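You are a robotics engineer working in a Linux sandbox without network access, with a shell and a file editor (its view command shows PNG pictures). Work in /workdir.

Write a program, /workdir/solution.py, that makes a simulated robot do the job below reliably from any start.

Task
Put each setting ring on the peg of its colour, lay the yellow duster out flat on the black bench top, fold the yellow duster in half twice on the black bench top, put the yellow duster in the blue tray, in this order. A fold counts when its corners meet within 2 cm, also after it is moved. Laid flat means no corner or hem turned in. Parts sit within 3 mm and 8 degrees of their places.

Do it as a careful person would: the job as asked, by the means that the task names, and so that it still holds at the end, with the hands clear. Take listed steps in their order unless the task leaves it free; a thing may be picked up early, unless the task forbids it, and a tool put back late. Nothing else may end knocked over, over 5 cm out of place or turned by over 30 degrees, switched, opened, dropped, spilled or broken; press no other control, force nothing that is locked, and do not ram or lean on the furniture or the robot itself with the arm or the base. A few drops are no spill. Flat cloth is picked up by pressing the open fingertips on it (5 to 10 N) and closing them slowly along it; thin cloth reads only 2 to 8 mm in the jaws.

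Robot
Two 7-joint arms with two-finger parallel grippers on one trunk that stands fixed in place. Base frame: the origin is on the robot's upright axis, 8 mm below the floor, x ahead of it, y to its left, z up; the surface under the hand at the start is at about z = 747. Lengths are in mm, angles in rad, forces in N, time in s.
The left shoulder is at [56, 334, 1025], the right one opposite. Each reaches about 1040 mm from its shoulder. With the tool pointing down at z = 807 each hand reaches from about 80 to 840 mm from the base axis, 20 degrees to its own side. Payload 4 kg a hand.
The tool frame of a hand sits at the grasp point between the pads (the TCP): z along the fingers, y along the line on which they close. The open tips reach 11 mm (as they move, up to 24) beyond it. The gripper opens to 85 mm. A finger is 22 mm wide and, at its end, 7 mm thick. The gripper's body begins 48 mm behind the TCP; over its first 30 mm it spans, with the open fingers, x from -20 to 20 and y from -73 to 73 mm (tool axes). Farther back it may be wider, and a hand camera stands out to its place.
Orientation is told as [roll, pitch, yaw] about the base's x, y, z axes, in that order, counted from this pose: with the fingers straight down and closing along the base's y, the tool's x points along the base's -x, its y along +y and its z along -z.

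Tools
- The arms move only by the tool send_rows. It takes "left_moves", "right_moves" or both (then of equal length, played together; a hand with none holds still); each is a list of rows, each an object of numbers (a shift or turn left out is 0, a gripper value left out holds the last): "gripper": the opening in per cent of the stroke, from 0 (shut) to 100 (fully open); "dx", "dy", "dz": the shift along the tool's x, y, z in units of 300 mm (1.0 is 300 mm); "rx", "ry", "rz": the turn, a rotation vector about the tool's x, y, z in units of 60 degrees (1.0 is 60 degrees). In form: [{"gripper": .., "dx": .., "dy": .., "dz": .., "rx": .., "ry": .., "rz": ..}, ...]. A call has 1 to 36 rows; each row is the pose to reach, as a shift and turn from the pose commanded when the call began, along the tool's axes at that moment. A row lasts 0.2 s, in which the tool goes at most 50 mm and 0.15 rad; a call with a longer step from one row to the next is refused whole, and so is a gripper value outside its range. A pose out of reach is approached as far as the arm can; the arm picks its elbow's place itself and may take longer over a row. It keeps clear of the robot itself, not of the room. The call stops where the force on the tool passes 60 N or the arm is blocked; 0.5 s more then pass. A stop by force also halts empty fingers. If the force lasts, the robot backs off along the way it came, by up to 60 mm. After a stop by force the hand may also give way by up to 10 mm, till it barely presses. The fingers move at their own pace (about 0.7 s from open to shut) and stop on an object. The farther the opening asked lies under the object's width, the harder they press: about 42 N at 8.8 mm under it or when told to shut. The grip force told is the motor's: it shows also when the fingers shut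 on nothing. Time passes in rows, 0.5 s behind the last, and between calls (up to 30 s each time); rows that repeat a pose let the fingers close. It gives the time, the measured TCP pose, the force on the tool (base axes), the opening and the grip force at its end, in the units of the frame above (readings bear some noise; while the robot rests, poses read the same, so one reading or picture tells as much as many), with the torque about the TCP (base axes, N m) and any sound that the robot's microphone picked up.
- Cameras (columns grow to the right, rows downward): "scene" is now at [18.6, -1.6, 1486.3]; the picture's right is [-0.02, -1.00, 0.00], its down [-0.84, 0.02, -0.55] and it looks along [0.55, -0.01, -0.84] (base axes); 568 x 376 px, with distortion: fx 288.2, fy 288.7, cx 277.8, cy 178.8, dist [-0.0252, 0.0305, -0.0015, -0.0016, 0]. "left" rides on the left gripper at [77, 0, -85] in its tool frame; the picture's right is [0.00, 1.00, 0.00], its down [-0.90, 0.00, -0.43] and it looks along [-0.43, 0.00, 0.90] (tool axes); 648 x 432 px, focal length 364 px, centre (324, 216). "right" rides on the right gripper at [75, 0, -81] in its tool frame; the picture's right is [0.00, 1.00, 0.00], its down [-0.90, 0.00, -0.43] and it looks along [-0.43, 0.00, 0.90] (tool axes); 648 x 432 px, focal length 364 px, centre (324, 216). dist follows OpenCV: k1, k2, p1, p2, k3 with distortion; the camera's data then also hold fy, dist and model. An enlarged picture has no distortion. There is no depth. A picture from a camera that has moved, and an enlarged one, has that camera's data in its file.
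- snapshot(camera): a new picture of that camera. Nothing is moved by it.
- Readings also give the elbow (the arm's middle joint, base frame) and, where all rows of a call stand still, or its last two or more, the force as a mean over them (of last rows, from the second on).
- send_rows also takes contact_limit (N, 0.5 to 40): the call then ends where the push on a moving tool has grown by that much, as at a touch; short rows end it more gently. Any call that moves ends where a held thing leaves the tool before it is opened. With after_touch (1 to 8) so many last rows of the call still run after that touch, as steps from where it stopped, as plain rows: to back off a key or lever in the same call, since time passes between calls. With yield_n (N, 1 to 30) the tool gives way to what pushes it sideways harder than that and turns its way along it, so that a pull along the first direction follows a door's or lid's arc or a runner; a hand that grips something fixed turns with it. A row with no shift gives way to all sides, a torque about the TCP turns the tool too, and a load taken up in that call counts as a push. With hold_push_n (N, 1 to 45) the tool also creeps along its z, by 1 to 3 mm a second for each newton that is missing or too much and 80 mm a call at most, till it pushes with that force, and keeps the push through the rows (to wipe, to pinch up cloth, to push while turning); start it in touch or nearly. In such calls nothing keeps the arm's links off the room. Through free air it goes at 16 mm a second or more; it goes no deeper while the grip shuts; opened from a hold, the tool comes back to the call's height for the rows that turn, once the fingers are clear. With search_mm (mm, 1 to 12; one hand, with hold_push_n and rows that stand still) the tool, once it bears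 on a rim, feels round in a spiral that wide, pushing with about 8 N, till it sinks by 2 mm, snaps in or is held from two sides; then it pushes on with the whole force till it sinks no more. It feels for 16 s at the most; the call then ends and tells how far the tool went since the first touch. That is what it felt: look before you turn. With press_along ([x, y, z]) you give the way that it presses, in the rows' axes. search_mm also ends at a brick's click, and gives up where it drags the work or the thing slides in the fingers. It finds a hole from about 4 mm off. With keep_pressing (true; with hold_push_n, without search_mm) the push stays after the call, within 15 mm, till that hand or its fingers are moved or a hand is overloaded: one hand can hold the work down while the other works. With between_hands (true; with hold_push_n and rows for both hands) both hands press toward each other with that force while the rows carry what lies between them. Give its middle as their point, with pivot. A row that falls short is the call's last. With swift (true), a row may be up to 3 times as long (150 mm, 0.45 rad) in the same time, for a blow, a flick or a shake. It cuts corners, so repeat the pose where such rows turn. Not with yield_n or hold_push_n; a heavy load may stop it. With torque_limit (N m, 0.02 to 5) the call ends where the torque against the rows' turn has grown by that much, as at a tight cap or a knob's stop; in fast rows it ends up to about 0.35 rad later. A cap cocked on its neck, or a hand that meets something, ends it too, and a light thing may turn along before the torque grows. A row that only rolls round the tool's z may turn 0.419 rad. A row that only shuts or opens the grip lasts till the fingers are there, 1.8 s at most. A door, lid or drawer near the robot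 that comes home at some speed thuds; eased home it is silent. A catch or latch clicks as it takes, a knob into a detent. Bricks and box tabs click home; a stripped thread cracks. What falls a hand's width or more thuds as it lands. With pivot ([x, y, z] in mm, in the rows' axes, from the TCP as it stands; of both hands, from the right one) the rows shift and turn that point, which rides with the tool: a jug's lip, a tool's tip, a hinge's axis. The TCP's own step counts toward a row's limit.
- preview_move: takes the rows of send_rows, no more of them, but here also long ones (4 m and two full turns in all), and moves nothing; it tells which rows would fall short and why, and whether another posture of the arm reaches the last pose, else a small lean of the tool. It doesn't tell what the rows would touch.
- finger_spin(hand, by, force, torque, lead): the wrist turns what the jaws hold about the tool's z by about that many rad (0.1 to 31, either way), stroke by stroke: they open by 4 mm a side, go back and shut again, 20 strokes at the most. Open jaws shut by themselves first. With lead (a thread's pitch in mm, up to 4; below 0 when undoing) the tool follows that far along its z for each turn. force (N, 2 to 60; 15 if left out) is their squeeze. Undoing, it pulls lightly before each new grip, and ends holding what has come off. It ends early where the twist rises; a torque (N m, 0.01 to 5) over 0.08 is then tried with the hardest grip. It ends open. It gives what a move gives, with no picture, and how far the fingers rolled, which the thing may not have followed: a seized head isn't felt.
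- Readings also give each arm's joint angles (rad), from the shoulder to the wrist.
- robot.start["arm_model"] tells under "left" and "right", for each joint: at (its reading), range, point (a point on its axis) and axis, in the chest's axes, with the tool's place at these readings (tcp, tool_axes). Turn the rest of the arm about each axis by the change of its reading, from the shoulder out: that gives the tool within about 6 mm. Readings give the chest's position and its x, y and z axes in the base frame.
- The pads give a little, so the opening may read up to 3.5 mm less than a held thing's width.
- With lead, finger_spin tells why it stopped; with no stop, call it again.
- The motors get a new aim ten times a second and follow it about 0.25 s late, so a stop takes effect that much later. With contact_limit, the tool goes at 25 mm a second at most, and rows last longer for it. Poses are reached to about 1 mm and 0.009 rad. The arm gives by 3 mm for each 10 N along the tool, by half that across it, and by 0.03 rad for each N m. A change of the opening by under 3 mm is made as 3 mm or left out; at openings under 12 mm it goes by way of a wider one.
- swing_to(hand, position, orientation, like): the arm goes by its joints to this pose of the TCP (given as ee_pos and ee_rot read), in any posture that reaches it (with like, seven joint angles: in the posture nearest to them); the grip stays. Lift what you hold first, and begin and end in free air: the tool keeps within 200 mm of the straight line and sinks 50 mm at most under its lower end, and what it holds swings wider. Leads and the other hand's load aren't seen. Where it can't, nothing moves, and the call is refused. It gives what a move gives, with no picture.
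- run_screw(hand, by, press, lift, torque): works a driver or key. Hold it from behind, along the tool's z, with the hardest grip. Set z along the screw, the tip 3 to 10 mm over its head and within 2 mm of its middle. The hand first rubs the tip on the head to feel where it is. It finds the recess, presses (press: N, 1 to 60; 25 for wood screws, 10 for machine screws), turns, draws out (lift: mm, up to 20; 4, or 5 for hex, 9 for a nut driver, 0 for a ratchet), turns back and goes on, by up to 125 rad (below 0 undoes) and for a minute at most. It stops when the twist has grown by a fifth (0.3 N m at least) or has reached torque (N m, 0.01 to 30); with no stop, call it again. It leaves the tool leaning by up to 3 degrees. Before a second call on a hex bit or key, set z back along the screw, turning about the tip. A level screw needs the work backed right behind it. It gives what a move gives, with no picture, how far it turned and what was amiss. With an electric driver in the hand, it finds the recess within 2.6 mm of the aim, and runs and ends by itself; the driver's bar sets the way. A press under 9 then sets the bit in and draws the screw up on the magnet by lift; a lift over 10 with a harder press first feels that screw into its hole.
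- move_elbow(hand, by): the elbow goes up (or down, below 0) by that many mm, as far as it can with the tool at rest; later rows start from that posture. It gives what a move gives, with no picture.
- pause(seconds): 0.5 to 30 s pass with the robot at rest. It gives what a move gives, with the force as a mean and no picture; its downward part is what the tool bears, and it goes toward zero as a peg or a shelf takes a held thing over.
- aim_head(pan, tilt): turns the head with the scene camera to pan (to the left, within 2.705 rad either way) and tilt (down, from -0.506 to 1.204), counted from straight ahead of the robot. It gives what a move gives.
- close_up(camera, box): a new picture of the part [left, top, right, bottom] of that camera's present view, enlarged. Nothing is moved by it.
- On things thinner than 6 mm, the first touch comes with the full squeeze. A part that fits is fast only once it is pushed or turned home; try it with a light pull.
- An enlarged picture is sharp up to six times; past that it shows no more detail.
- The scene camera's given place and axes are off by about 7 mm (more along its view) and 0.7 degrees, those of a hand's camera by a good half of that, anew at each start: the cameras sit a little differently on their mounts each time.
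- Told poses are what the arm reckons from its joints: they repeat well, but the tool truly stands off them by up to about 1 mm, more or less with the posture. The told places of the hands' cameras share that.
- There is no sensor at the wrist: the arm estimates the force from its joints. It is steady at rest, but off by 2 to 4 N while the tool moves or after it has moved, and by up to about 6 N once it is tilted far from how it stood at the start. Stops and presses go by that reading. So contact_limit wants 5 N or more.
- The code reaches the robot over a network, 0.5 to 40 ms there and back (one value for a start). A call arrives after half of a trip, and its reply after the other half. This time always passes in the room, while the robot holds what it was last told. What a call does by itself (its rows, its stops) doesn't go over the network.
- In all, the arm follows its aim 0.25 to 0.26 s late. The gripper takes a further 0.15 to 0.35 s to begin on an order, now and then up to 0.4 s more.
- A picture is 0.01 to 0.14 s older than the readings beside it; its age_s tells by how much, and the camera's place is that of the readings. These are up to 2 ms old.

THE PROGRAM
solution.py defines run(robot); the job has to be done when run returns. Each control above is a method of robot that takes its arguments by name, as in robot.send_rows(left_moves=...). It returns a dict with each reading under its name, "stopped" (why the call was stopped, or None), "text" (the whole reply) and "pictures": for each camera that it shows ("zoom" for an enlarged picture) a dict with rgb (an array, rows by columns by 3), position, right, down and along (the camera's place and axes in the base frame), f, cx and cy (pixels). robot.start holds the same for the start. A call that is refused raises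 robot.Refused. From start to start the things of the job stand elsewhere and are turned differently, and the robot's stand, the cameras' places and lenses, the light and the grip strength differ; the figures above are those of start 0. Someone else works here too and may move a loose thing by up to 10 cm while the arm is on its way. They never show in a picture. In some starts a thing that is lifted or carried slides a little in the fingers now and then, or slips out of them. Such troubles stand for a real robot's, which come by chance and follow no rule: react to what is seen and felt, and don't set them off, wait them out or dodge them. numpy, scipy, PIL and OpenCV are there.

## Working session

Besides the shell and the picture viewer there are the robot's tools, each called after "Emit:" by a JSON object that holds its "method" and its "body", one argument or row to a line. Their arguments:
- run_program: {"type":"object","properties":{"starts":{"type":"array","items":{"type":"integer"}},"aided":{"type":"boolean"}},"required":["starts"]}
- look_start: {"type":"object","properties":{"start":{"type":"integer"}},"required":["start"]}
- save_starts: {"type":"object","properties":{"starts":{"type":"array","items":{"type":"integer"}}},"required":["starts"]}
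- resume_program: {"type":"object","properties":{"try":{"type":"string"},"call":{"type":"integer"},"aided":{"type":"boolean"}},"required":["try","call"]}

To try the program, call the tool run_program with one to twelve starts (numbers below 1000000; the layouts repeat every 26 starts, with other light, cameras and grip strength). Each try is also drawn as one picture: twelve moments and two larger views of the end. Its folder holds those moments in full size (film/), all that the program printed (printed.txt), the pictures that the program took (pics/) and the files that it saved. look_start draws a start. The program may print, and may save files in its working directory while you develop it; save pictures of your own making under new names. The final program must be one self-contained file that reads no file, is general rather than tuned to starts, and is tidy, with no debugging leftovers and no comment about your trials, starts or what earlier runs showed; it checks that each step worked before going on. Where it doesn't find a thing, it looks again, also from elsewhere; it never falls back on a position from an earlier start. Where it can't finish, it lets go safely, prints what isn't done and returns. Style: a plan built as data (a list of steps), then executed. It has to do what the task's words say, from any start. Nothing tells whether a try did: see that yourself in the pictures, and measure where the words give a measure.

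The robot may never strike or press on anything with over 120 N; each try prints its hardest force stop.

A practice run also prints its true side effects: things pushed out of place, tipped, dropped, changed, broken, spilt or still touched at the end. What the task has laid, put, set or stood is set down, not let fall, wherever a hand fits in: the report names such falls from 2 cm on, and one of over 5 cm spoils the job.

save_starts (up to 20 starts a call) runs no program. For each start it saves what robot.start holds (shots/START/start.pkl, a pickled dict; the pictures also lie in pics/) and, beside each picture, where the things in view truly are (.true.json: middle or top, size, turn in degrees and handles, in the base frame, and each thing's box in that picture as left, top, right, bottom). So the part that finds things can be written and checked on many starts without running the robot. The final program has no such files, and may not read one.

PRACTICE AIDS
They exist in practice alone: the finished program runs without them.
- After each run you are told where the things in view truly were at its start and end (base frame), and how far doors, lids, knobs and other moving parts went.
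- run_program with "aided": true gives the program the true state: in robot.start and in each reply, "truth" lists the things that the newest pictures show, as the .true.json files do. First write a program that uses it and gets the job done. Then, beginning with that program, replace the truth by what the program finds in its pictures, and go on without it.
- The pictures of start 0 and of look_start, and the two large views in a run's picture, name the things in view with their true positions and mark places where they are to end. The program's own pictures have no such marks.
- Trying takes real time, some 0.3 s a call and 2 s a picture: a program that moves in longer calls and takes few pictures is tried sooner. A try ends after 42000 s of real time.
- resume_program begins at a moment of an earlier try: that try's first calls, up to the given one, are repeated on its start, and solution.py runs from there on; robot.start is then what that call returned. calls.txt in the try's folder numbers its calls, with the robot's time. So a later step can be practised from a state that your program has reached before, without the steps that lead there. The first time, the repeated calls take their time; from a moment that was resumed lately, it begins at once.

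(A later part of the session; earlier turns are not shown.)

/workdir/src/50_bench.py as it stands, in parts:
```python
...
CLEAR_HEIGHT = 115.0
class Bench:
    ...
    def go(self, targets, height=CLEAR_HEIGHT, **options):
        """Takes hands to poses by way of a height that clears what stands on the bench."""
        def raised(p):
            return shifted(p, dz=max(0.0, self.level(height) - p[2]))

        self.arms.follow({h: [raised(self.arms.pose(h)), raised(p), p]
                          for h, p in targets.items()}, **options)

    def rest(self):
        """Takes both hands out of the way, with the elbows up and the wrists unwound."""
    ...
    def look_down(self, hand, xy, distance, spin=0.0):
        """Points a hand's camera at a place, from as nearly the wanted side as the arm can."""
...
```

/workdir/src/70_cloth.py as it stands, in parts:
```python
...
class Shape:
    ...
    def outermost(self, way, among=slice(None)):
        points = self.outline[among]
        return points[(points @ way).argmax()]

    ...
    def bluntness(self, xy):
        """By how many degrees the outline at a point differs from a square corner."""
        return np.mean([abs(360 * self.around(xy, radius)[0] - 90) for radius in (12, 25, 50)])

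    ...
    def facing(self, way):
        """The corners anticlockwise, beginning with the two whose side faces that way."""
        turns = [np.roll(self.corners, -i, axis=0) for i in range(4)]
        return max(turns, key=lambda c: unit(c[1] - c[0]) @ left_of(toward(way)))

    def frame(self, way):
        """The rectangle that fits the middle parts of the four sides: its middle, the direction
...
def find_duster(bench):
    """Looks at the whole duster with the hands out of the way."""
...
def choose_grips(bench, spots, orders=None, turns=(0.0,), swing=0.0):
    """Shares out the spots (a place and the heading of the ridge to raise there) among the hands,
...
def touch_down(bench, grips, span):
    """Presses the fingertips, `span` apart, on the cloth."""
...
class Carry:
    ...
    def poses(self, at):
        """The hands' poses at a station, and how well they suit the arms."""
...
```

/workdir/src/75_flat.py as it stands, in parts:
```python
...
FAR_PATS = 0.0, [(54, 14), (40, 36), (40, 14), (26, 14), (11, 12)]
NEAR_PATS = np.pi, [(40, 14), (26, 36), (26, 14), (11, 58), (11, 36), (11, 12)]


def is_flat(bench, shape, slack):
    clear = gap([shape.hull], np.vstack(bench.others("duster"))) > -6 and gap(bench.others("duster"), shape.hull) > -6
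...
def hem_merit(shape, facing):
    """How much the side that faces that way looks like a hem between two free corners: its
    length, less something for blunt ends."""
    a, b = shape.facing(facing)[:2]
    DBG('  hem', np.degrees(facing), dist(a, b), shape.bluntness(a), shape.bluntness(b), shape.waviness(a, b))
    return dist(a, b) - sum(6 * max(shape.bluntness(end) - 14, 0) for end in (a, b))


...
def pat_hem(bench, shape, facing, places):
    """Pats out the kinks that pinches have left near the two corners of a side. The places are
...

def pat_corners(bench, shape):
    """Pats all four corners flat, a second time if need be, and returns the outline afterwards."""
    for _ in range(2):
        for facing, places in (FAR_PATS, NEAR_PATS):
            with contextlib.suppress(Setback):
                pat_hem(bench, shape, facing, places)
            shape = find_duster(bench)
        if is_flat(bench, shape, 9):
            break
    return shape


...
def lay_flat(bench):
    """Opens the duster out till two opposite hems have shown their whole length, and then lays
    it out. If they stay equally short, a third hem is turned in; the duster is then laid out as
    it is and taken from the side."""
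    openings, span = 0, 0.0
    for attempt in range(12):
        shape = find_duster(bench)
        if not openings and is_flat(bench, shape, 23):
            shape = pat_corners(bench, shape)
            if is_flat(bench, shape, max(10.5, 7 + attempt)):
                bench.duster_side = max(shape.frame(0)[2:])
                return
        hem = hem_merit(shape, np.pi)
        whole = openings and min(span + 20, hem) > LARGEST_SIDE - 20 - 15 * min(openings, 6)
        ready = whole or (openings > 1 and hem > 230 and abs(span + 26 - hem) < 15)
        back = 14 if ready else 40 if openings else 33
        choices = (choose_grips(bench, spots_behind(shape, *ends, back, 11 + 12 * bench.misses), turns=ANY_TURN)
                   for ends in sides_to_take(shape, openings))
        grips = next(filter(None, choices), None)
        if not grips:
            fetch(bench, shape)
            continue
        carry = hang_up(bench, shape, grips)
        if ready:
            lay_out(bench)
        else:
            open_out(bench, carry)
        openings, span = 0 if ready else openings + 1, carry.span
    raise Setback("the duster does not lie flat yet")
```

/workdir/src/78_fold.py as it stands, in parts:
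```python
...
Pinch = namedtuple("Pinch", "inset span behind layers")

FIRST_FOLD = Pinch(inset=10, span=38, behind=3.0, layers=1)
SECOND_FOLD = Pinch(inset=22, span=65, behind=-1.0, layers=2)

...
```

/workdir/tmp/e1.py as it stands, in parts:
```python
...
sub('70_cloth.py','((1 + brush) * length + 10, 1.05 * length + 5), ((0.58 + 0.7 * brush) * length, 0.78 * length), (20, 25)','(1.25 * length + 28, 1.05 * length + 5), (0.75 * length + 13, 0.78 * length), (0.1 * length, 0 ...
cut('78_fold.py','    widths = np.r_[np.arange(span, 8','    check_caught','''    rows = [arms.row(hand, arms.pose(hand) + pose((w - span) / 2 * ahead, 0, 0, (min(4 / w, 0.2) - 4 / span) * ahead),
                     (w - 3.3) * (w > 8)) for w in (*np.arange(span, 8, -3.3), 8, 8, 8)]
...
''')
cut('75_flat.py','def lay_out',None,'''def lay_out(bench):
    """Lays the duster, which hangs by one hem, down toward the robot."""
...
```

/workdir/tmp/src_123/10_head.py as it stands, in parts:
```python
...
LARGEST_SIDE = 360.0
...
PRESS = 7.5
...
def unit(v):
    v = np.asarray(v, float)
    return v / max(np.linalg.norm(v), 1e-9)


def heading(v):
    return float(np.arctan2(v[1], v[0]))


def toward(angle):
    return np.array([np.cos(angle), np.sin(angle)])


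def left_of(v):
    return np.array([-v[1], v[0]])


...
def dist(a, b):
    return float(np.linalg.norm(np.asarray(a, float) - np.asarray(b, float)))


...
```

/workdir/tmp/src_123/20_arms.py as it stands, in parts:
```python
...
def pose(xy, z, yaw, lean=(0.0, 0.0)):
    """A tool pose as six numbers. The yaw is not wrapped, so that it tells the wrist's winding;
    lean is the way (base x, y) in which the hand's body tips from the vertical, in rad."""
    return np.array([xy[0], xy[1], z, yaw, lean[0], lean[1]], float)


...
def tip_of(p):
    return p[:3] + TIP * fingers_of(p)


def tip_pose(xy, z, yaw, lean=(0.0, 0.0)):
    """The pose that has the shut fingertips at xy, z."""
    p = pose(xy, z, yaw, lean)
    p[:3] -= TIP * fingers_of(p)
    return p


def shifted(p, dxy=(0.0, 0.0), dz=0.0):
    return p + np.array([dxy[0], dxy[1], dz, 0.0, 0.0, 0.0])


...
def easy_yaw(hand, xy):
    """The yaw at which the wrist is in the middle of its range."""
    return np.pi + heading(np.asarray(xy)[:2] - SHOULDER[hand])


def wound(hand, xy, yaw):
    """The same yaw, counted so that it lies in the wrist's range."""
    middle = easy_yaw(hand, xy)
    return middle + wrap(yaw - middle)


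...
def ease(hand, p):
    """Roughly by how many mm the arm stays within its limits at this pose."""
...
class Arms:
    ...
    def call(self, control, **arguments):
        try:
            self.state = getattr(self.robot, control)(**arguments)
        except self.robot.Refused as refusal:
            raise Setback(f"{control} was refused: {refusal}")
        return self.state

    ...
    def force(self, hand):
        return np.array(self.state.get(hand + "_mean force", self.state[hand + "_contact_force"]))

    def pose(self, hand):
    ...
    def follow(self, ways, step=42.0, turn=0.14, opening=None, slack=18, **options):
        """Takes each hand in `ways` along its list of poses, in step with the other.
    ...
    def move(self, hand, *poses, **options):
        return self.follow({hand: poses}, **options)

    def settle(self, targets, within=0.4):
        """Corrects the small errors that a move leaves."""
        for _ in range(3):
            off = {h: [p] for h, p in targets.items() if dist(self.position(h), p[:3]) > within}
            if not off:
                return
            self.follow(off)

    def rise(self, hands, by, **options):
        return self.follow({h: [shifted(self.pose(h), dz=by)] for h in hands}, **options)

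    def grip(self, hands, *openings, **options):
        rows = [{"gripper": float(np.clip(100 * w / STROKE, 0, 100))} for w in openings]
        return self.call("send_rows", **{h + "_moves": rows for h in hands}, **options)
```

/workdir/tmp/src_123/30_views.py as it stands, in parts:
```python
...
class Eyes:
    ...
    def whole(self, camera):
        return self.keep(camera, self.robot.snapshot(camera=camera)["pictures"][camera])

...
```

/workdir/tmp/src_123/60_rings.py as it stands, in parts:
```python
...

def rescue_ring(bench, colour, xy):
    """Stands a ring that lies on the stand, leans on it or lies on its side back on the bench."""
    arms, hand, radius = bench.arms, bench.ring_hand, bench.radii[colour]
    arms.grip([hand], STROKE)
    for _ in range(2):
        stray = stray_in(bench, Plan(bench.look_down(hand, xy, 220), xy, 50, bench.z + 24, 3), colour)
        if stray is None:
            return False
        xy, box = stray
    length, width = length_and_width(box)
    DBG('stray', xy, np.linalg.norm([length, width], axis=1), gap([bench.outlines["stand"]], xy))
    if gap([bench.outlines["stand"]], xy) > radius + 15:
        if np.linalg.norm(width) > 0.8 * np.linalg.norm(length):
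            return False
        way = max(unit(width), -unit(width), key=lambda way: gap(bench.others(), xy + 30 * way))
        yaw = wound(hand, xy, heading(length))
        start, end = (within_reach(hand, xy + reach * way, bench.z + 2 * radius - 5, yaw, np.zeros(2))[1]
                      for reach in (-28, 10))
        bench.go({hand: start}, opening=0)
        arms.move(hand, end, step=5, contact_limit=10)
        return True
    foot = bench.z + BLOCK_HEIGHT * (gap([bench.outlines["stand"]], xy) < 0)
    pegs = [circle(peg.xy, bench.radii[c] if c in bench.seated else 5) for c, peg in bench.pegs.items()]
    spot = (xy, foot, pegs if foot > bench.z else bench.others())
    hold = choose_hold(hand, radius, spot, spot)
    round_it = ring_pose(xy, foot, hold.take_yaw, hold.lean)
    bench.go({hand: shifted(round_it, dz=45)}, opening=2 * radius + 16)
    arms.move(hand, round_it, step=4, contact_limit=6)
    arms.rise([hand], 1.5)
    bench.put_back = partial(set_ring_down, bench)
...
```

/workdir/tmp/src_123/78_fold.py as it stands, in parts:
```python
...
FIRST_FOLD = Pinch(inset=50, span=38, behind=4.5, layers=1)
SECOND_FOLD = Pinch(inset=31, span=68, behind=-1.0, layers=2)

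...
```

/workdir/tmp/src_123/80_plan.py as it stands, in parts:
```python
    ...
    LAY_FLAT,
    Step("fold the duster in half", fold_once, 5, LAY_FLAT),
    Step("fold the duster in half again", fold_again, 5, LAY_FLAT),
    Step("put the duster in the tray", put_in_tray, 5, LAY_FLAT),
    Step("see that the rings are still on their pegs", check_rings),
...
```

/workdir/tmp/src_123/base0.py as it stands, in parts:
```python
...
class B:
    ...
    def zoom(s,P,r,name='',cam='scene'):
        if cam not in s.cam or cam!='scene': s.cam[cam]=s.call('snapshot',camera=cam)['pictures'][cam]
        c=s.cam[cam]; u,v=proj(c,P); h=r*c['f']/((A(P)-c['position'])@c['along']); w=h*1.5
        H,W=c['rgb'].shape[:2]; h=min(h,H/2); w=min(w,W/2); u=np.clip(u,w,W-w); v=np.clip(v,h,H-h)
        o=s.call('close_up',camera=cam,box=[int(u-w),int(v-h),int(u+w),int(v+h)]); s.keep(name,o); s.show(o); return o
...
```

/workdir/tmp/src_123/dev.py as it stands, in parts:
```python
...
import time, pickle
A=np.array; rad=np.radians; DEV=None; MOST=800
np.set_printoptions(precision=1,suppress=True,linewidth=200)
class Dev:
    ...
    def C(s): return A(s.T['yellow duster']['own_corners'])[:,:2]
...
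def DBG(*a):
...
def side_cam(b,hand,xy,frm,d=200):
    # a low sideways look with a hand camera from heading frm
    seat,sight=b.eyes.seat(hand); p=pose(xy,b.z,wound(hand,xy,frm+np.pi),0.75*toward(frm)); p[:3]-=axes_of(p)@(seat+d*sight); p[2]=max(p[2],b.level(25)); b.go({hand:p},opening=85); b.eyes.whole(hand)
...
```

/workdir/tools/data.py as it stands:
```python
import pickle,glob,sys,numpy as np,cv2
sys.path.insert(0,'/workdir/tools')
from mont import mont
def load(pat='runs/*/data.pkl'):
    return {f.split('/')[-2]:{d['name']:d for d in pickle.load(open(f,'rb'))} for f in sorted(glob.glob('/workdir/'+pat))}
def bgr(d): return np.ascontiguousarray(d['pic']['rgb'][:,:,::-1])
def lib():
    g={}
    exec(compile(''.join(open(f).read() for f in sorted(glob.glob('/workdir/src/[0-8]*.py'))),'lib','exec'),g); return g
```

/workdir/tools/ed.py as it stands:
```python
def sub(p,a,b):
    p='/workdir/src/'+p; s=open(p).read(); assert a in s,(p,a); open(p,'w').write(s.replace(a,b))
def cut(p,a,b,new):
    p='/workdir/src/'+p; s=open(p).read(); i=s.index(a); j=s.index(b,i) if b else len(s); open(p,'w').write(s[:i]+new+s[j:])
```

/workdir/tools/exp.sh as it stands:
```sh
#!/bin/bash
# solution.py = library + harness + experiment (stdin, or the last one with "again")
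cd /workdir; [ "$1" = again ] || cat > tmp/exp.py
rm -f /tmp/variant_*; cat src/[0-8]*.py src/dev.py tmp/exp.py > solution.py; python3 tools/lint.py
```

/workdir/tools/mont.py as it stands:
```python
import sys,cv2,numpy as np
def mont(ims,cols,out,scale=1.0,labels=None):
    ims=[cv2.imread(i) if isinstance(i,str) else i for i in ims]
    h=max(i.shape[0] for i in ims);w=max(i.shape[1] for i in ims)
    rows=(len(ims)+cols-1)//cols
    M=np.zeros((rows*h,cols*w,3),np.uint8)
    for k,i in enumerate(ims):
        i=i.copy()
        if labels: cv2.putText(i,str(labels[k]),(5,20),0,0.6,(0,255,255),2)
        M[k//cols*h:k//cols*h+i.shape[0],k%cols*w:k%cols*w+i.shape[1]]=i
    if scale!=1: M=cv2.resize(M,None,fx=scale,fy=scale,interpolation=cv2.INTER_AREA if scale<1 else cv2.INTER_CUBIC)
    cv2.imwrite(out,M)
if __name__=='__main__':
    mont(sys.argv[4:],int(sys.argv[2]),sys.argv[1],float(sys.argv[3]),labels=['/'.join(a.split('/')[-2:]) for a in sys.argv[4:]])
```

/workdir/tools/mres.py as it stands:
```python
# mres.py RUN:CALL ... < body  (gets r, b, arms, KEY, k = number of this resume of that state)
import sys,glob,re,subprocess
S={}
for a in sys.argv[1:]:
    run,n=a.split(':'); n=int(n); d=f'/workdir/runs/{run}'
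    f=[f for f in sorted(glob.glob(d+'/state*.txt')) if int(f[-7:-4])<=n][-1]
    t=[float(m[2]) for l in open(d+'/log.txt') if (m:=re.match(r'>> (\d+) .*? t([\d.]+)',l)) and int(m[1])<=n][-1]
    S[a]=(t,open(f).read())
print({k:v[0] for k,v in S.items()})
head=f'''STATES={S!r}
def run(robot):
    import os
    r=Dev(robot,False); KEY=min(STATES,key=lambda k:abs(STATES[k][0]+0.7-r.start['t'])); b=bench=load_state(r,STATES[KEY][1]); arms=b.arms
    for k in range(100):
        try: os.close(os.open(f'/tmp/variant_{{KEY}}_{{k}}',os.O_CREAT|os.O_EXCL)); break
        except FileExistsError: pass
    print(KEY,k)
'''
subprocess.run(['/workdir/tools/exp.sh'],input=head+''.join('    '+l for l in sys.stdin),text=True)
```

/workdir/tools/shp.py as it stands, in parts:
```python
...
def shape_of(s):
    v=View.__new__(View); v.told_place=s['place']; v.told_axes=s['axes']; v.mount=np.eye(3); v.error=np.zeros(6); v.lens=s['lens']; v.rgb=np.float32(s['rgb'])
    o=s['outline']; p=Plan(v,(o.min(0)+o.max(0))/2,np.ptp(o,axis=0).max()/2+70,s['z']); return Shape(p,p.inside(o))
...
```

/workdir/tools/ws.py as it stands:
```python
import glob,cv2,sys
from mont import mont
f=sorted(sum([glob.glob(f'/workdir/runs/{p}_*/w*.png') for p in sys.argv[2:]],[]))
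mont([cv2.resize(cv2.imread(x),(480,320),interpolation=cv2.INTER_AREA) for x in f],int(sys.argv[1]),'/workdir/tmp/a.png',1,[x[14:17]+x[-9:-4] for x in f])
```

View /workdir/tmp/a.png

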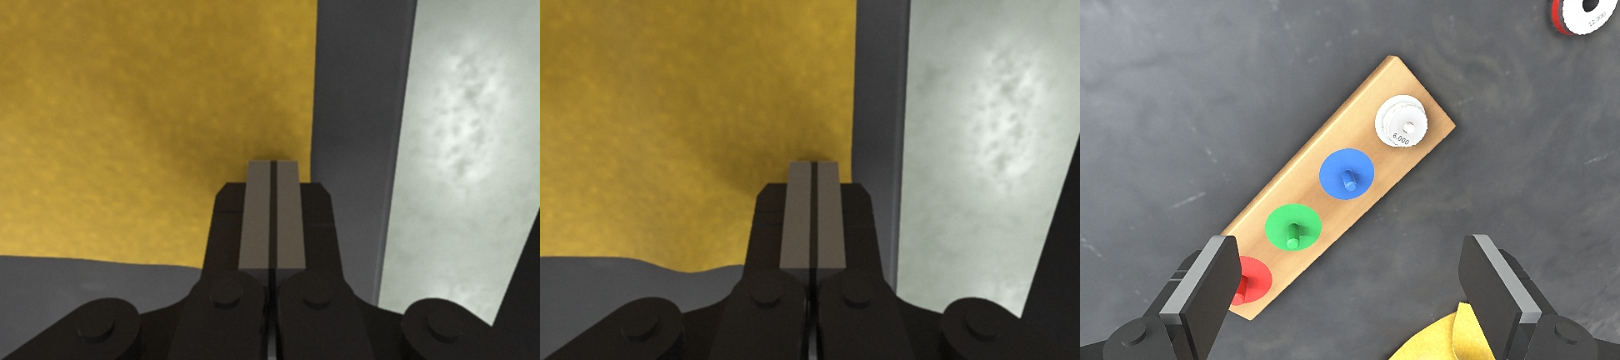

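```bash
cd /workdir && export PYTHONPATH=$PYTHONPATH:tools && cat > tmp/ear_exp.py <<'E'
shape=find_duster(b)
a,c = shape.facing(np.pi)[:2]; m,ah,L,Wd=shape.frame(0); tipxy=m-ah*L/2+left_of(ah)*Wd/2; out=unit(left_of(ah)-ah)
def ear(tag):
    b.eyes.whole('scene'); C=A(r.T['yellow duster']['own_corners']); print(tag,'corner',((C[3,:2]-tipxy)@out).round(1),((C[3,:2]-tipxy)@left_of(out)).round(1),(C[3,2]-b.z).round(1),'d13',dist(C[1,:2],C[3,:2]).__round__(1),'tip',((tip_of(arms.pose('left'))[:2]-tipxy)@out).round(1),(tip_of(arms.pose('left'))[2]-b.z).round(1),arms.force('left'))
side_cam(b,'left',tipxy,heading(out)-0.6,150); zoom(b,'left',tipxy-10*out,30,3)
b.look_down('left',tipxy,170); zoom(b,'left',tipxy-10*out,30,3)
grips = choose_grips(bench, [(tipxy-45*out,heading(out)+np.pi/2)],[['left']]); p=grips['left']
touch_down(bench, grips, 0); ear('down'); p=arms.pose('left')
arms.move('left',shifted(p,dz=6)); arms.settle({'left':shifted(p,dz=1.5)}); ear('hover')
for d in (20,28,34,40):
    arms.move('left',shifted(p,d*out,dz=1.5),step=5); ear(d)
arms.grip(['left'],0,0,0,0,hold_push_n=PRESS); ear('press')
arms.rise(['left'],20); ear('up')
b.look_down('left',tipxy,170); zoom(b,'left',tipxy-10*out,30,3); ear('end')
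E
python3 tools/mres.py 143_start134:318 < tmp/ear_exp.py
```

```text
{'143_start134:318': 666.8}
```

Emit:
{"method": "resume_program", "body": {
  "try": "143_start134",
  "call": 318,
  "aided": true
}}

```text
start 134: the program crashed; ended at 675 s after 7 calls; force stops 0; side effects: none; picture: runs/146_start134/film.png
truly, at the start (base frame, mm): wooden peg stand middle [756.0, 307.0, 756.0], turned -103.0 degrees; white-banded setting ring middle [636.0, 167.0, 744.0], turned 34.0 degrees; blue-banded setting ring middle [582.0, 121.0, 744.0], turned -87.0 degrees; green-banded setting ring middle [509.0, 41.0, 744.0], turned 97.0 degrees; red-banded setting ring middle [538.0, 317.0, 744.0], turned -87.0 degrees; yellow duster middle [734.0, -12.0, 759.0], its own corners [[618.0, 13.0, 738.0], [682.0, -128.0, 738.0], [766.0, 18.0, 794.0], [691.0, 137.0, 759.0]], 22% lying open; black bench top top [691.0, -23.0, 737.0], turned -84.0 degrees; tray top [611.0, -299.0, 741.0], turned -86.0 degrees; blue tray middle [611.0, -299.0, 750.0], turned -86.0 degrees
truly, at the end (base frame, mm): wooden peg stand middle [756.0, 307.0, 756.0], turned -103.0 degrees; white-banded setting ring middle [776.0, 390.0, 762.0], turned 96.0 degrees; blue-banded setting ring middle [764.0, 342.0, 762.0], turned -25.0 degrees; green-banded setting ring middle [752.0, 288.0, 762.0], turned 167.0 degrees; red-banded setting ring middle [738.0, 229.0, 762.0], turned -53.0 degrees; yellow duster middle [453.0, 57.0, 739.0], its own corners [[552.0, 247.0, 741.0], [586.0, -103.0, 743.0], [300.0, -139.0, 738.0], [276.0, 205.0, 749.0]], 89% lying open; black bench top top [691.0, -23.0, 737.0], turned -84.0 degrees; tray top [611.0, -299.0, 741.0], turned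 -86.0 degrees; blue tray middle [611.0, -299.0, 750.0], turned -86.0 degrees
143_start134:318 0
Traceback (most recent call last):
  File "solution.py", line 1999, in run
    side_cam(b,'left',tipxy,heading(out)-0.6,150); zoom(b,'left',tipxy-10*out,30,3)
    ~~~~~~~~^^^^^^^^^^^^^^^^^^^^^^^^^^^^^^^^^^^^^
  File "solution.py", line 1980, in side_cam
    seat,sight=b.eyes.seat(hand); p=pose(xy,b.z,wound(hand,xy,frm+np.pi),0.75*toward(frm)); p[:3]-=axes_of(p)@(seat+d*sight); p[2]=max(p[2],b.level(25)); b.go({hand:p},opening=85); b.eyes.whole(hand)
                                                                                                                                                          ~~~~^^^^^^^^^^^^^^^^^^^^^
  File "solution.py", line 684, in go
    self.arms.follow({h: [raised(self.arms.pose(h)), raised(p), p]
    ~~~~~~~~~~~~~~~~^^^^^^^^^^^^^^^^^^^^^^^^^^^^^^^^^^^^^^^^^^^^^^
  File "solution.py", line 306, in follow
    raise Setback(f"the {h} hand fell short of its pose")
<run_path>.Setback: the left hand fell short of its pose
```

```bash
cd /workdir; python3 tools/ws.py 3 146_start134
```

```text
Traceback (most recent call last):
  File "/workdir/tools/ws.py", line 4, in <module>
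    mont([cv2.resize(cv2.imread(x),(480,320),interpolation=cv2.INTER_AREA) for x in f],int(sys.argv[1]),'/workdir/tmp/a.png',1,[x[14:17]+x[-9:-4] for x in f])
    ~~~~^^^^^^^^^^^^^^^^^^^^^^^^^^^^^^^^^^^^^^^^^^^^^^^^^^^^^^^^^^^^^^^^^^^^^^^^^^^^^^^^^^^^^^^^^^^^^^^^^^^^^^^^^^^^^^^^^^^^^^^^^^^^^^^^^^^^^^^^^^^^^^^^^^^^^^
  File "/workdir/tools/mont.py", line 4, in mont
    h=max(i.shape[0] for i in ims);w=max(i.shape[1] for i in ims)
ValueError: max() iterable argument is empty
```

View /workdir/tmp/a.png

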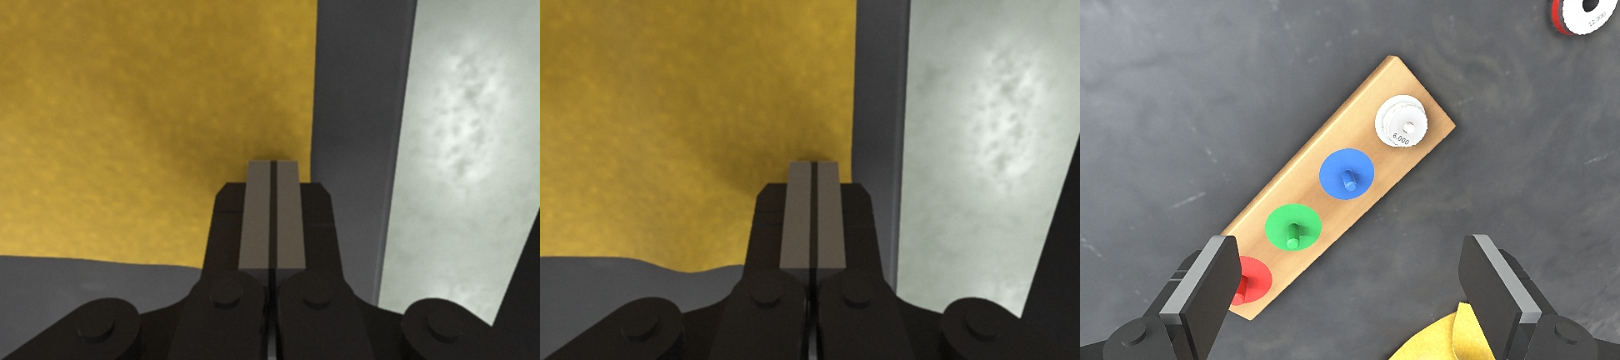

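```bash
cd /workdir && sed -i "s/side_cam(b,'left',tipxy,heading(out)-0.6,150)/b.look_down('left',tipxy,150,1.5)/" tmp/ear_exp.py && python3 tools/mres.py 143_start134:318 < tmp/ear_exp.py
```

```text
{'143_start134:318': 666.8}
```

Emit:
{"method": "resume_program", "body": {
  "try": "143_start134",
  "call": 318,
  "aided": true
}}

```text
start 134: the program ran to its end; ended at 701 s after 38 calls; force stops 0; side effects: none; picture: runs/147_start134/film.png
truly, at the start (base frame, mm): wooden peg stand middle [756.0, 307.0, 756.0], turned -103.0 degrees; white-banded setting ring middle [636.0, 167.0, 744.0], turned 34.0 degrees; blue-banded setting ring middle [582.0, 121.0, 744.0], turned -87.0 degrees; green-banded setting ring middle [509.0, 41.0, 744.0], turned 97.0 degrees; red-banded setting ring middle [538.0, 317.0, 744.0], turned -87.0 degrees; yellow duster middle [734.0, -12.0, 759.0], its own corners [[618.0, 13.0, 738.0], [682.0, -128.0, 738.0], [766.0, 18.0, 794.0], [691.0, 137.0, 759.0]], 22% lying open; black bench top top [691.0, -23.0, 737.0], turned -84.0 degrees; tray top [611.0, -299.0, 741.0], turned -86.0 degrees; blue tray middle [611.0, -299.0, 750.0], turned -86.0 degrees
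truly, at the end (base frame, mm): wooden peg stand middle [756.0, 307.0, 756.0], turned -103.0 degrees; blue-banded setting ring middle [764.0, 342.0, 762.0], turned -25.0 degrees; green-banded setting ring middle [752.0, 288.0, 762.0], turned 167.0 degrees; red-banded setting ring middle [738.0, 229.0, 762.0], turned -53.0 degrees; yellow duster middle [453.0, 57.0, 739.0], its own corners [[552.0, 248.0, 741.0], [586.0, -103.0, 743.0], [300.0, -139.0, 738.0], [268.0, 212.0, 750.0]], 89% lying open; black bench top top [691.0, -23.0, 737.0], turned -84.0 degrees; tray top [611.0, -299.0, 741.0], turned -86.0 degrees; blue tray middle [611.0, -299.0, 750.0], turned -86.0 degrees
143_start134:318 0
down corner -18.3 -3.0 12.5 d13 437.0 tip -45.3 1.4 [-1.   1.   5.9]
hover corner -18.3 -3.0 12.5 d13 437.0 tip -45.3 2.3 [-0.2  0.9  2.4]
20 corner -12.7 -3.6 12.5 d13 442.7 tip -25.1 3.2 [ 0.6 -0.1  1.4]
28 corner -5.5 -3.0 8.5 d13 449.7 tip -17.3 2.7 [ 0.  -0.1  2.1]
34 corner -2.0 -4.1 2.5 d13 453.3 tip -11.5 2.8 [ 1.  -0.2  1.3]
40 corner -2.0 -4.1 1.5 d13 453.3 tip -5.3 2.6 [1.2 0.1 1.1]
press corner -2.0 -4.1 0.5 d13 453.3 tip -5.6 1.4 [0.7 0.7 6.1]
up corner -7.7 -3.4 13.5 d13 447.6 tip -5.7 20.5 [-0.6  1.6  1.4]
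end corner -7.7 -3.4 13.5 d13 447.6 tip -5.2 99.3 [0.5 1.1 3.3]
```

```bash
cd /workdir; python3 tools/ws.py 3 147_start134
```

```text
Traceback (most recent call last):
  File "/workdir/tools/ws.py", line 4, in <module>
    mont([cv2.resize(cv2.imread(x),(480,320),interpolation=cv2.INTER_AREA) for x in f],int(sys.argv[1]),'/workdir/tmp/a.png',1,[x[14:17]+x[-9:-4] for x in f])
    ~~~~^^^^^^^^^^^^^^^^^^^^^^^^^^^^^^^^^^^^^^^^^^^^^^^^^^^^^^^^^^^^^^^^^^^^^^^^^^^^^^^^^^^^^^^^^^^^^^^^^^^^^^^^^^^^^^^^^^^^^^^^^^^^^^^^^^^^^^^^^^^^^^^^^^^^^^
  File "/workdir/tools/mont.py", line 4, in mont
    h=max(i.shape[0] for i in ims);w=max(i.shape[1] for i in ims)
ValueError: max() iterable argument is empty
```

```bash
cd /workdir; cat tools/ws.py; python3 tools/ws.py 3 147
```

```text
import glob,cv2,sys
from mont import mont
f=sorted(sum([glob.glob(f'/workdir/runs/{p}_*/w*.png') for p in sys.argv[2:]],[]))
mont([cv2.resize(cv2.imread(x),(480,320),interpolation=cv2.INTER_AREA) for x in f],int(sys.argv[1]),'/workdir/tmp/a.png',1,[x[14:17]+x[-9:-4] for x in f])
```

View /workdir/tmp/a.png

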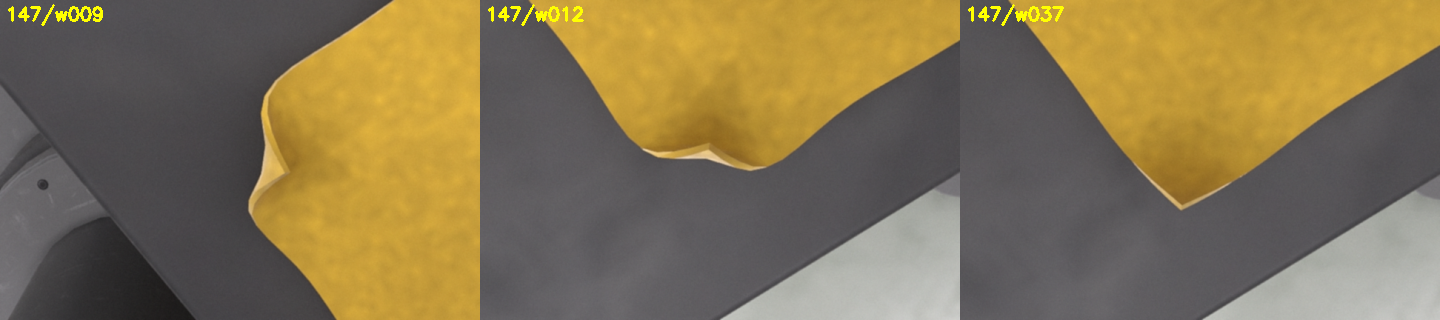

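```bash
cd /workdir && python3 - <<'E'
s=open('tmp/ear_exp.py').read()
i=s.index("b.look_down('left',tipxy,150")
s=s[:i]+'''grips = choose_grips(bench, [(tipxy-45*out,heading(left_of(ah)))],[['left']]); p=grips['left']
touch_down(bench, grips, 0); ear('down'); p=arms.pose('left')
arms.rise(['left'],18)
def pat(d,wait=0):
    arms.move('left',*[shifted(p,10*out,dz=z) for z in (18,8,2)],*[shifted(p,x*out,dz=2) for x in (18,26,d)],*[shifted(p,d*out,dz=-2)]*2); ear(f'press {d}')
    if wait: arms.call('pause',seconds=wait)
    arms.rise(['left'],20); ear(f'up {wait}')
pat(33); pat(33); pat(33,5); pat(28); pat(33,15)
b.look_down('left',tipxy,170); zoom(b,'left',tipxy-10*out,30,3); ear('end')
'''
open('tmp/ear_exp.py','w').write(s)
E
python3 tools/mres.py 143_start134:318 < tmp/ear_exp.py
```

```text
{'143_start134:318': 666.8}
```

Emit:
{"method": "resume_program", "body": {
  "try": "143_start134",
  "call": 318,
  "aided": true
}}

```text
start 134: the program ran to its end; ended at 719 s after 38 calls; force stops 0; side effects: none; picture: runs/148_start134/film.png
truly, at the start (base frame, mm): wooden peg stand middle [756.0, 307.0, 756.0], turned -103.0 degrees; white-banded setting ring middle [636.0, 167.0, 744.0], turned 34.0 degrees; blue-banded setting ring middle [582.0, 121.0, 744.0], turned -87.0 degrees; green-banded setting ring middle [509.0, 41.0, 744.0], turned 97.0 degrees; red-banded setting ring middle [538.0, 317.0, 744.0], turned -87.0 degrees; yellow duster middle [734.0, -12.0, 759.0], its own corners [[618.0, 13.0, 738.0], [682.0, -128.0, 738.0], [766.0, 18.0, 794.0], [691.0, 137.0, 759.0]], 22% lying open; black bench top top [691.0, -23.0, 737.0], turned -84.0 degrees; tray top [611.0, -299.0, 741.0], turned -86.0 degrees; blue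 tray middle [611.0, -299.0, 750.0], turned -86.0 degrees
truly, at the end (base frame, mm): wooden peg stand middle [756.0, 307.0, 756.0], turned -103.0 degrees; white-banded setting ring middle [776.0, 390.0, 762.0], turned 96.0 degrees; blue-banded setting ring middle [764.0, 342.0, 762.0], turned -25.0 degrees; green-banded setting ring middle [752.0, 288.0, 762.0], turned 167.0 degrees; red-banded setting ring middle [738.0, 229.0, 762.0], turned -53.0 degrees; yellow duster middle [427.0, 79.0, 739.0], its own corners [[525.0, 269.0, 741.0], [563.0, -82.0, 743.0], [274.0, -116.0, 738.0], [243.0, 234.0, 751.0]], 90% lying open; black bench top top [691.0, -23.0, 737.0], turned -84.0 degrees; tray top [611.0, -299.0, 741.0], turned -86.0 degrees; blue tray middle [611.0, -299.0, 750.0], turned -86.0 degrees
143_start134:318 0
down corner -18.3 -3.0 12.5 d13 437.0 tip -44.7 1.7 [0.  1.1 5.5]
press 33 corner 1.6 -3.7 4.5 d13 456.1 tip -12.8 1.3 [1.  0.2 7.9]
up 0 corner 3.0 -3.9 22.5 d13 455.4 tip -12.1 19.8 [-0.6  1.1  0.2]
press 33 corner 3.7 -3.3 5.5 d13 456.1 tip -11.8 1.8 [-0.2  0.8  4.9]
up 0 corner 3.0 -3.9 22.5 d13 455.4 tip -11.4 19.5 [1.  1.  0.3]
press 33 corner 5.8 -4.2 9.5 d13 454.7 tip -12.6 1.7 [-0.8  0.2  6. ]
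up 5 corner 1.4 -5.1 24.5 d13 450.4 tip -11.7 19.9 [-0.3  0.1  0.3]
press 28 corner 5.2 -3.4 9.5 d13 454.0 tip -16.9 1.5 [-0.9  1.2 12.8]
up 0 corner 1.6 -3.7 14.5 d13 450.4 tip -16.7 19.4 [0.5 1.3 1.6]
press 33 corner 5.2 -3.4 9.5 d13 453.3 tip -11.9 1.8 [-0.2  0.4 11.5]
up 15 corner 0.8 -4.4 23.5 d13 449.0 tip -12.4 19.7 [-0.1  1.3  0.7]
end corner 25.6 -5.0 14.5 d13 449.7 tip -5.2 100.6 [-0.8  1.5  2.6]
```

```bash
cd /workdir && export PYTHONPATH=$PYTHONPATH:tools && python3 - <<'E'
from ed import *
sub('78_fold.py','Pinch(inset=10, span=38, behind=3.0, layers=1)','Pinch(inset=10, span=38, behind=2.0, layers=1)')
sub('78_fold.py','Pinch(inset=22, span=65, behind=-1.0, layers=2)','Pinch(inset=31, span=68, behind=-1.0, layers=2)')
cut('60_rings.py','        way = max(unit(width), -unit(width)','        return True\n    foot =','        tip_ring_over(bench, xy, heading(width), radius)\n')
sub('60_rings.py','def rescue_ring(','''def tip_ring_over(bench, xy, axis, radius):
    """Takes a ring that stands on its rim, tilts it past its balance and lets it settle."""
    def merit(poses):
        reach = min(ease(hand, shifted(p, dz=up)) for p in poses for up in (0, CLEAR_HEIGHT))
        return min(reach, 40) - abs(poses[0][3] - easy_yaw(hand, xy))

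    arms, hand = bench.arms, bench.ring_hand
    take, put = max(([tip_pose(xy - 10 * lean * toward(axis), bench.z + 6, wound(hand, xy, yaw), lean * toward(axis))
                      for lean in leans]
                     for yaw in (axis, axis + np.pi) for leans in ((-0.4, 0.4), (0, 0.7), (0, -0.7))), key=merit)
    bench.go({hand: shifted(take, dz=45)}, opening=2 * radius + 26)
    arms.move(hand, take, step=4, contact_limit=6)
    arms.grip([hand], 2 * radius + 3, 4, 4)
    arms.move(hand, shifted(take, dz=14), shifted(put, dz=14))
    arms.move(hand, put, step=4, contact_limit=6)
    arms.grip([hand], 2 * radius + 16)
    arms.rise([hand], 45, step=20)


def rescue_ring(''')
sub('75_flat.py','def pat_corners(','''def open_ears(bench, shape, corners):
    """Skims outward over those of the corners whose tip is bent in. Returns the outline afterwards."""
    arms, skimmed = bench.arms, False
    for xy in corners:
        out = unit(xy - shape.middle)
        rim = shape.outline[(shape.outline - shape.outermost(out)) @ out > -7].mean(axis=0)
        grips = shape.bluntness(xy) > EAR and choose_grips(bench, [(rim - 32 * out, heading(left_of(out)))])
        if grips:
            DBG('  ear', xy, shape.bluntness(xy))
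            touch_down(bench, grips, 0)
            down, skimmed = {hand: arms.pose(hand) for hand in grips}, True
            arms.rise(grips, 8)
            arms.follow({h: [shifted(p, reach * out, up) for reach, up in SKIM] for h, p in down.items()}, step=6)
            bench.rest()
    return find_duster(bench) if skimmed else shape


def pat_corners(''')
sub('75_flat.py','''    for _ in range(2):
        for facing, places in (FAR_PATS, NEAR_PATS):
            with contextlib.suppress(Setback):
                pat_hem(bench, shape, facing, places)
            shape = find_duster(bench)
        if is_flat''','''    shape = open_ears(bench, shape, shape.corners)
    for _ in range(2):
        for facing, places in (FAR_PATS, NEAR_PATS):
            with contextlib.suppress(Setback):
                pat_hem(bench, shape, facing, places)
            shape = find_duster(bench)
        shape = open_ears(bench, shape, shape.corners)
        if is_flat''')
sub('75_flat.py','''        hem = hem_merit(shape, np.pi)
''','''        if openings and dist(*shape.facing(np.pi)[:2]) > LARGEST_SIDE - 35:
            shape = open_ears(bench, shape, shape.facing(np.pi)[:2])
        hem = hem_merit(shape, np.pi)
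''')
sub('75_flat.py','''(11, 36), (11, 12)]
''','''(11, 36), (11, 12)]
SKIM = (0, 2), (0, 2), (42, 2), (42, -2), (42, -2), (42, 20)
EAR = 26.0
''')
sub('80_plan.py','''            at += 1
''','''            at, failures[step.aim] = at + 1, 0
''')
sub('80_plan.py','fold_once, 5,','fold_once, 6,'); sub('80_plan.py','fold_again, 5,','fold_again, 8,'); sub('80_plan.py','put_in_tray, 5,','put_in_tray, 6,')
E
cat tools/shp.py; tools/full.sh; python3 - <<'E'
import pickle,glob,numpy as np
from shp import *
rows=[]
for f in sorted(glob.glob('runs/1[24]3_*/shapes.pkl')):
    for s in pickle.load(open(f,'rb')):
        if s['truth'] and s['truth']['lies_open']>0.94:
            sh=shape(s) if 'shape' in globals() else None
            C=np.array(s['truth']['own_corners'])
            m,a,L,W=sh.frame(0)
            for xy in sh.corners:
                c=C[np.linalg.norm(C[:,:2]-xy,axis=1).argmin()]
                rows.append((250-np.linalg.norm(c[:2]-m),sh.bluntness(xy),min(g.dist(xy,b) for b in sh.box)))
R=np.array(rows)
for lo,hi in ((-20,3),(3,6),(6,9),(9,12),(12,16),(16,22),(22,60)):
    k=(R[:,0]>=lo)&(R[:,0]<hi); print(lo,hi,k.sum(),np.percentile(R[k,1],[5,25,50,75,95]).round(),np.percentile(R[k,2],[5,25,50,75,95]).round())
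E
```

```text
import pickle,glob,re,numpy as np,cv2
from data import lib
G=lib(); G['DBG']=lambda *a:None; G['SHOW']=lambda *a:None; globals().update({k:v for k,v in G.items() if not k.startswith('__')})
def shape_of(s):
    v=View.__new__(View); v.told_place=s['place']; v.told_axes=s['axes']; v.mount=np.eye(3); v.error=np.zeros(6); v.lens=s['lens']; v.rgb=np.float32(s['rgb'])
    o=s['outline']; p=Plan(v,(o.min(0)+o.max(0))/2,np.ptp(o,axis=0).max()/2+70,s['z']); return Shape(p,p.inside(o))
def stages(pats,name):
    for run in sorted(sum([glob.glob(f'/workdir/runs/{p}_*') for p in pats],[])):
        try: S={s['n']:s for s in pickle.load(open(run+'/shapes.pkl','rb'))}
        except FileNotFoundError: continue
        bottom=None
        for part in open(run+'/log.txt').read().split(' STEP '):
            T=[S[int(t)] for t in re.findall(r'#(\d+) TRUE',part)]; f=re.findall(r'frame \[.*?\] \[(.*?)\]',part)
            if part.startswith('fold the duster in half\n') and f and len(T)>1:
                C=np.array(T[-2]['truth']['own_corners'])[:,:2]; bottom=(C-C.mean(0))@np.array(f[-1].split(),float)>0
            if part.startswith(name) and T: yield run[14:17]+'/'+run.split('start')[1],part,T,bottomTraceback (most recent call last):
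  File "<stdin>", line 9, in <module>
AttributeError: 'NoneType' object has no attribute 'frame'
```

```bash
cd /workdir && export PYTHONPATH=$PYTHONPATH:tools && python3 - <<'E'
import pickle,glob,numpy as np
from shp import *
rows=[]
for f in sorted(glob.glob('runs/1[24]3_*/shapes.pkl')):
    for s in pickle.load(open(f,'rb')):
        if s['truth'] and s['truth']['lies_open']>0.94:
            sh=shape_of(s)
            C=np.array(s['truth']['own_corners'])
            m,a,L,W=sh.frame(0)
            for xy in sh.corners:
                c=C[np.linalg.norm(C[:,:2]-xy,axis=1).argmin()]
                rows.append((250-np.linalg.norm(c[:2]-m),sh.bluntness(xy),min(dist(xy,b) for b in sh.box)))
R=np.array(rows)
for lo,hi in ((-20,3),(3,6),(6,9),(9,12),(12,16),(16,22),(22,60)):
    k=(R[:,0]>=lo)&(R[:,0]<hi); print(lo,hi,k.sum(),np.percentile(R[k,1],[5,25,50,75,95]).round(),np.percentile(R[k,2],[5,25,50,75,95]).round())
E
```

```text
-20 3 376 [ 4.  8. 12. 15. 19.] [ 3.  4.  6.  7. 10.]
3 6 176 [ 7. 10. 15. 20. 25.] [ 3.  7.  9. 11. 13.]
6 9 79 [ 5. 11. 16. 22. 28.] [ 3.  9. 11. 13. 15.]
9 12 25 [ 6. 17. 23. 36. 41.] [ 7. 12. 14. 15. 16.]
12 16 23 [ 9. 17. 27. 34. 41.] [10. 16. 17. 20. 22.]
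16 22 28 [16. 29. 35. 37. 40.] [11. 18. 20. 22. 24.]
22 60 17 [14. 36. 42. 44. 49.] [16. 18. 27. 32. 38.]
```

```bash
cd /workdir && sed -i 's/^EAR = 26.0/EAR = 24.0/' src/75_flat.py && sed -i 's/MOST=800/MOST=560/' src/dev.py && tools/full.sh
```

```text
(no output)
```

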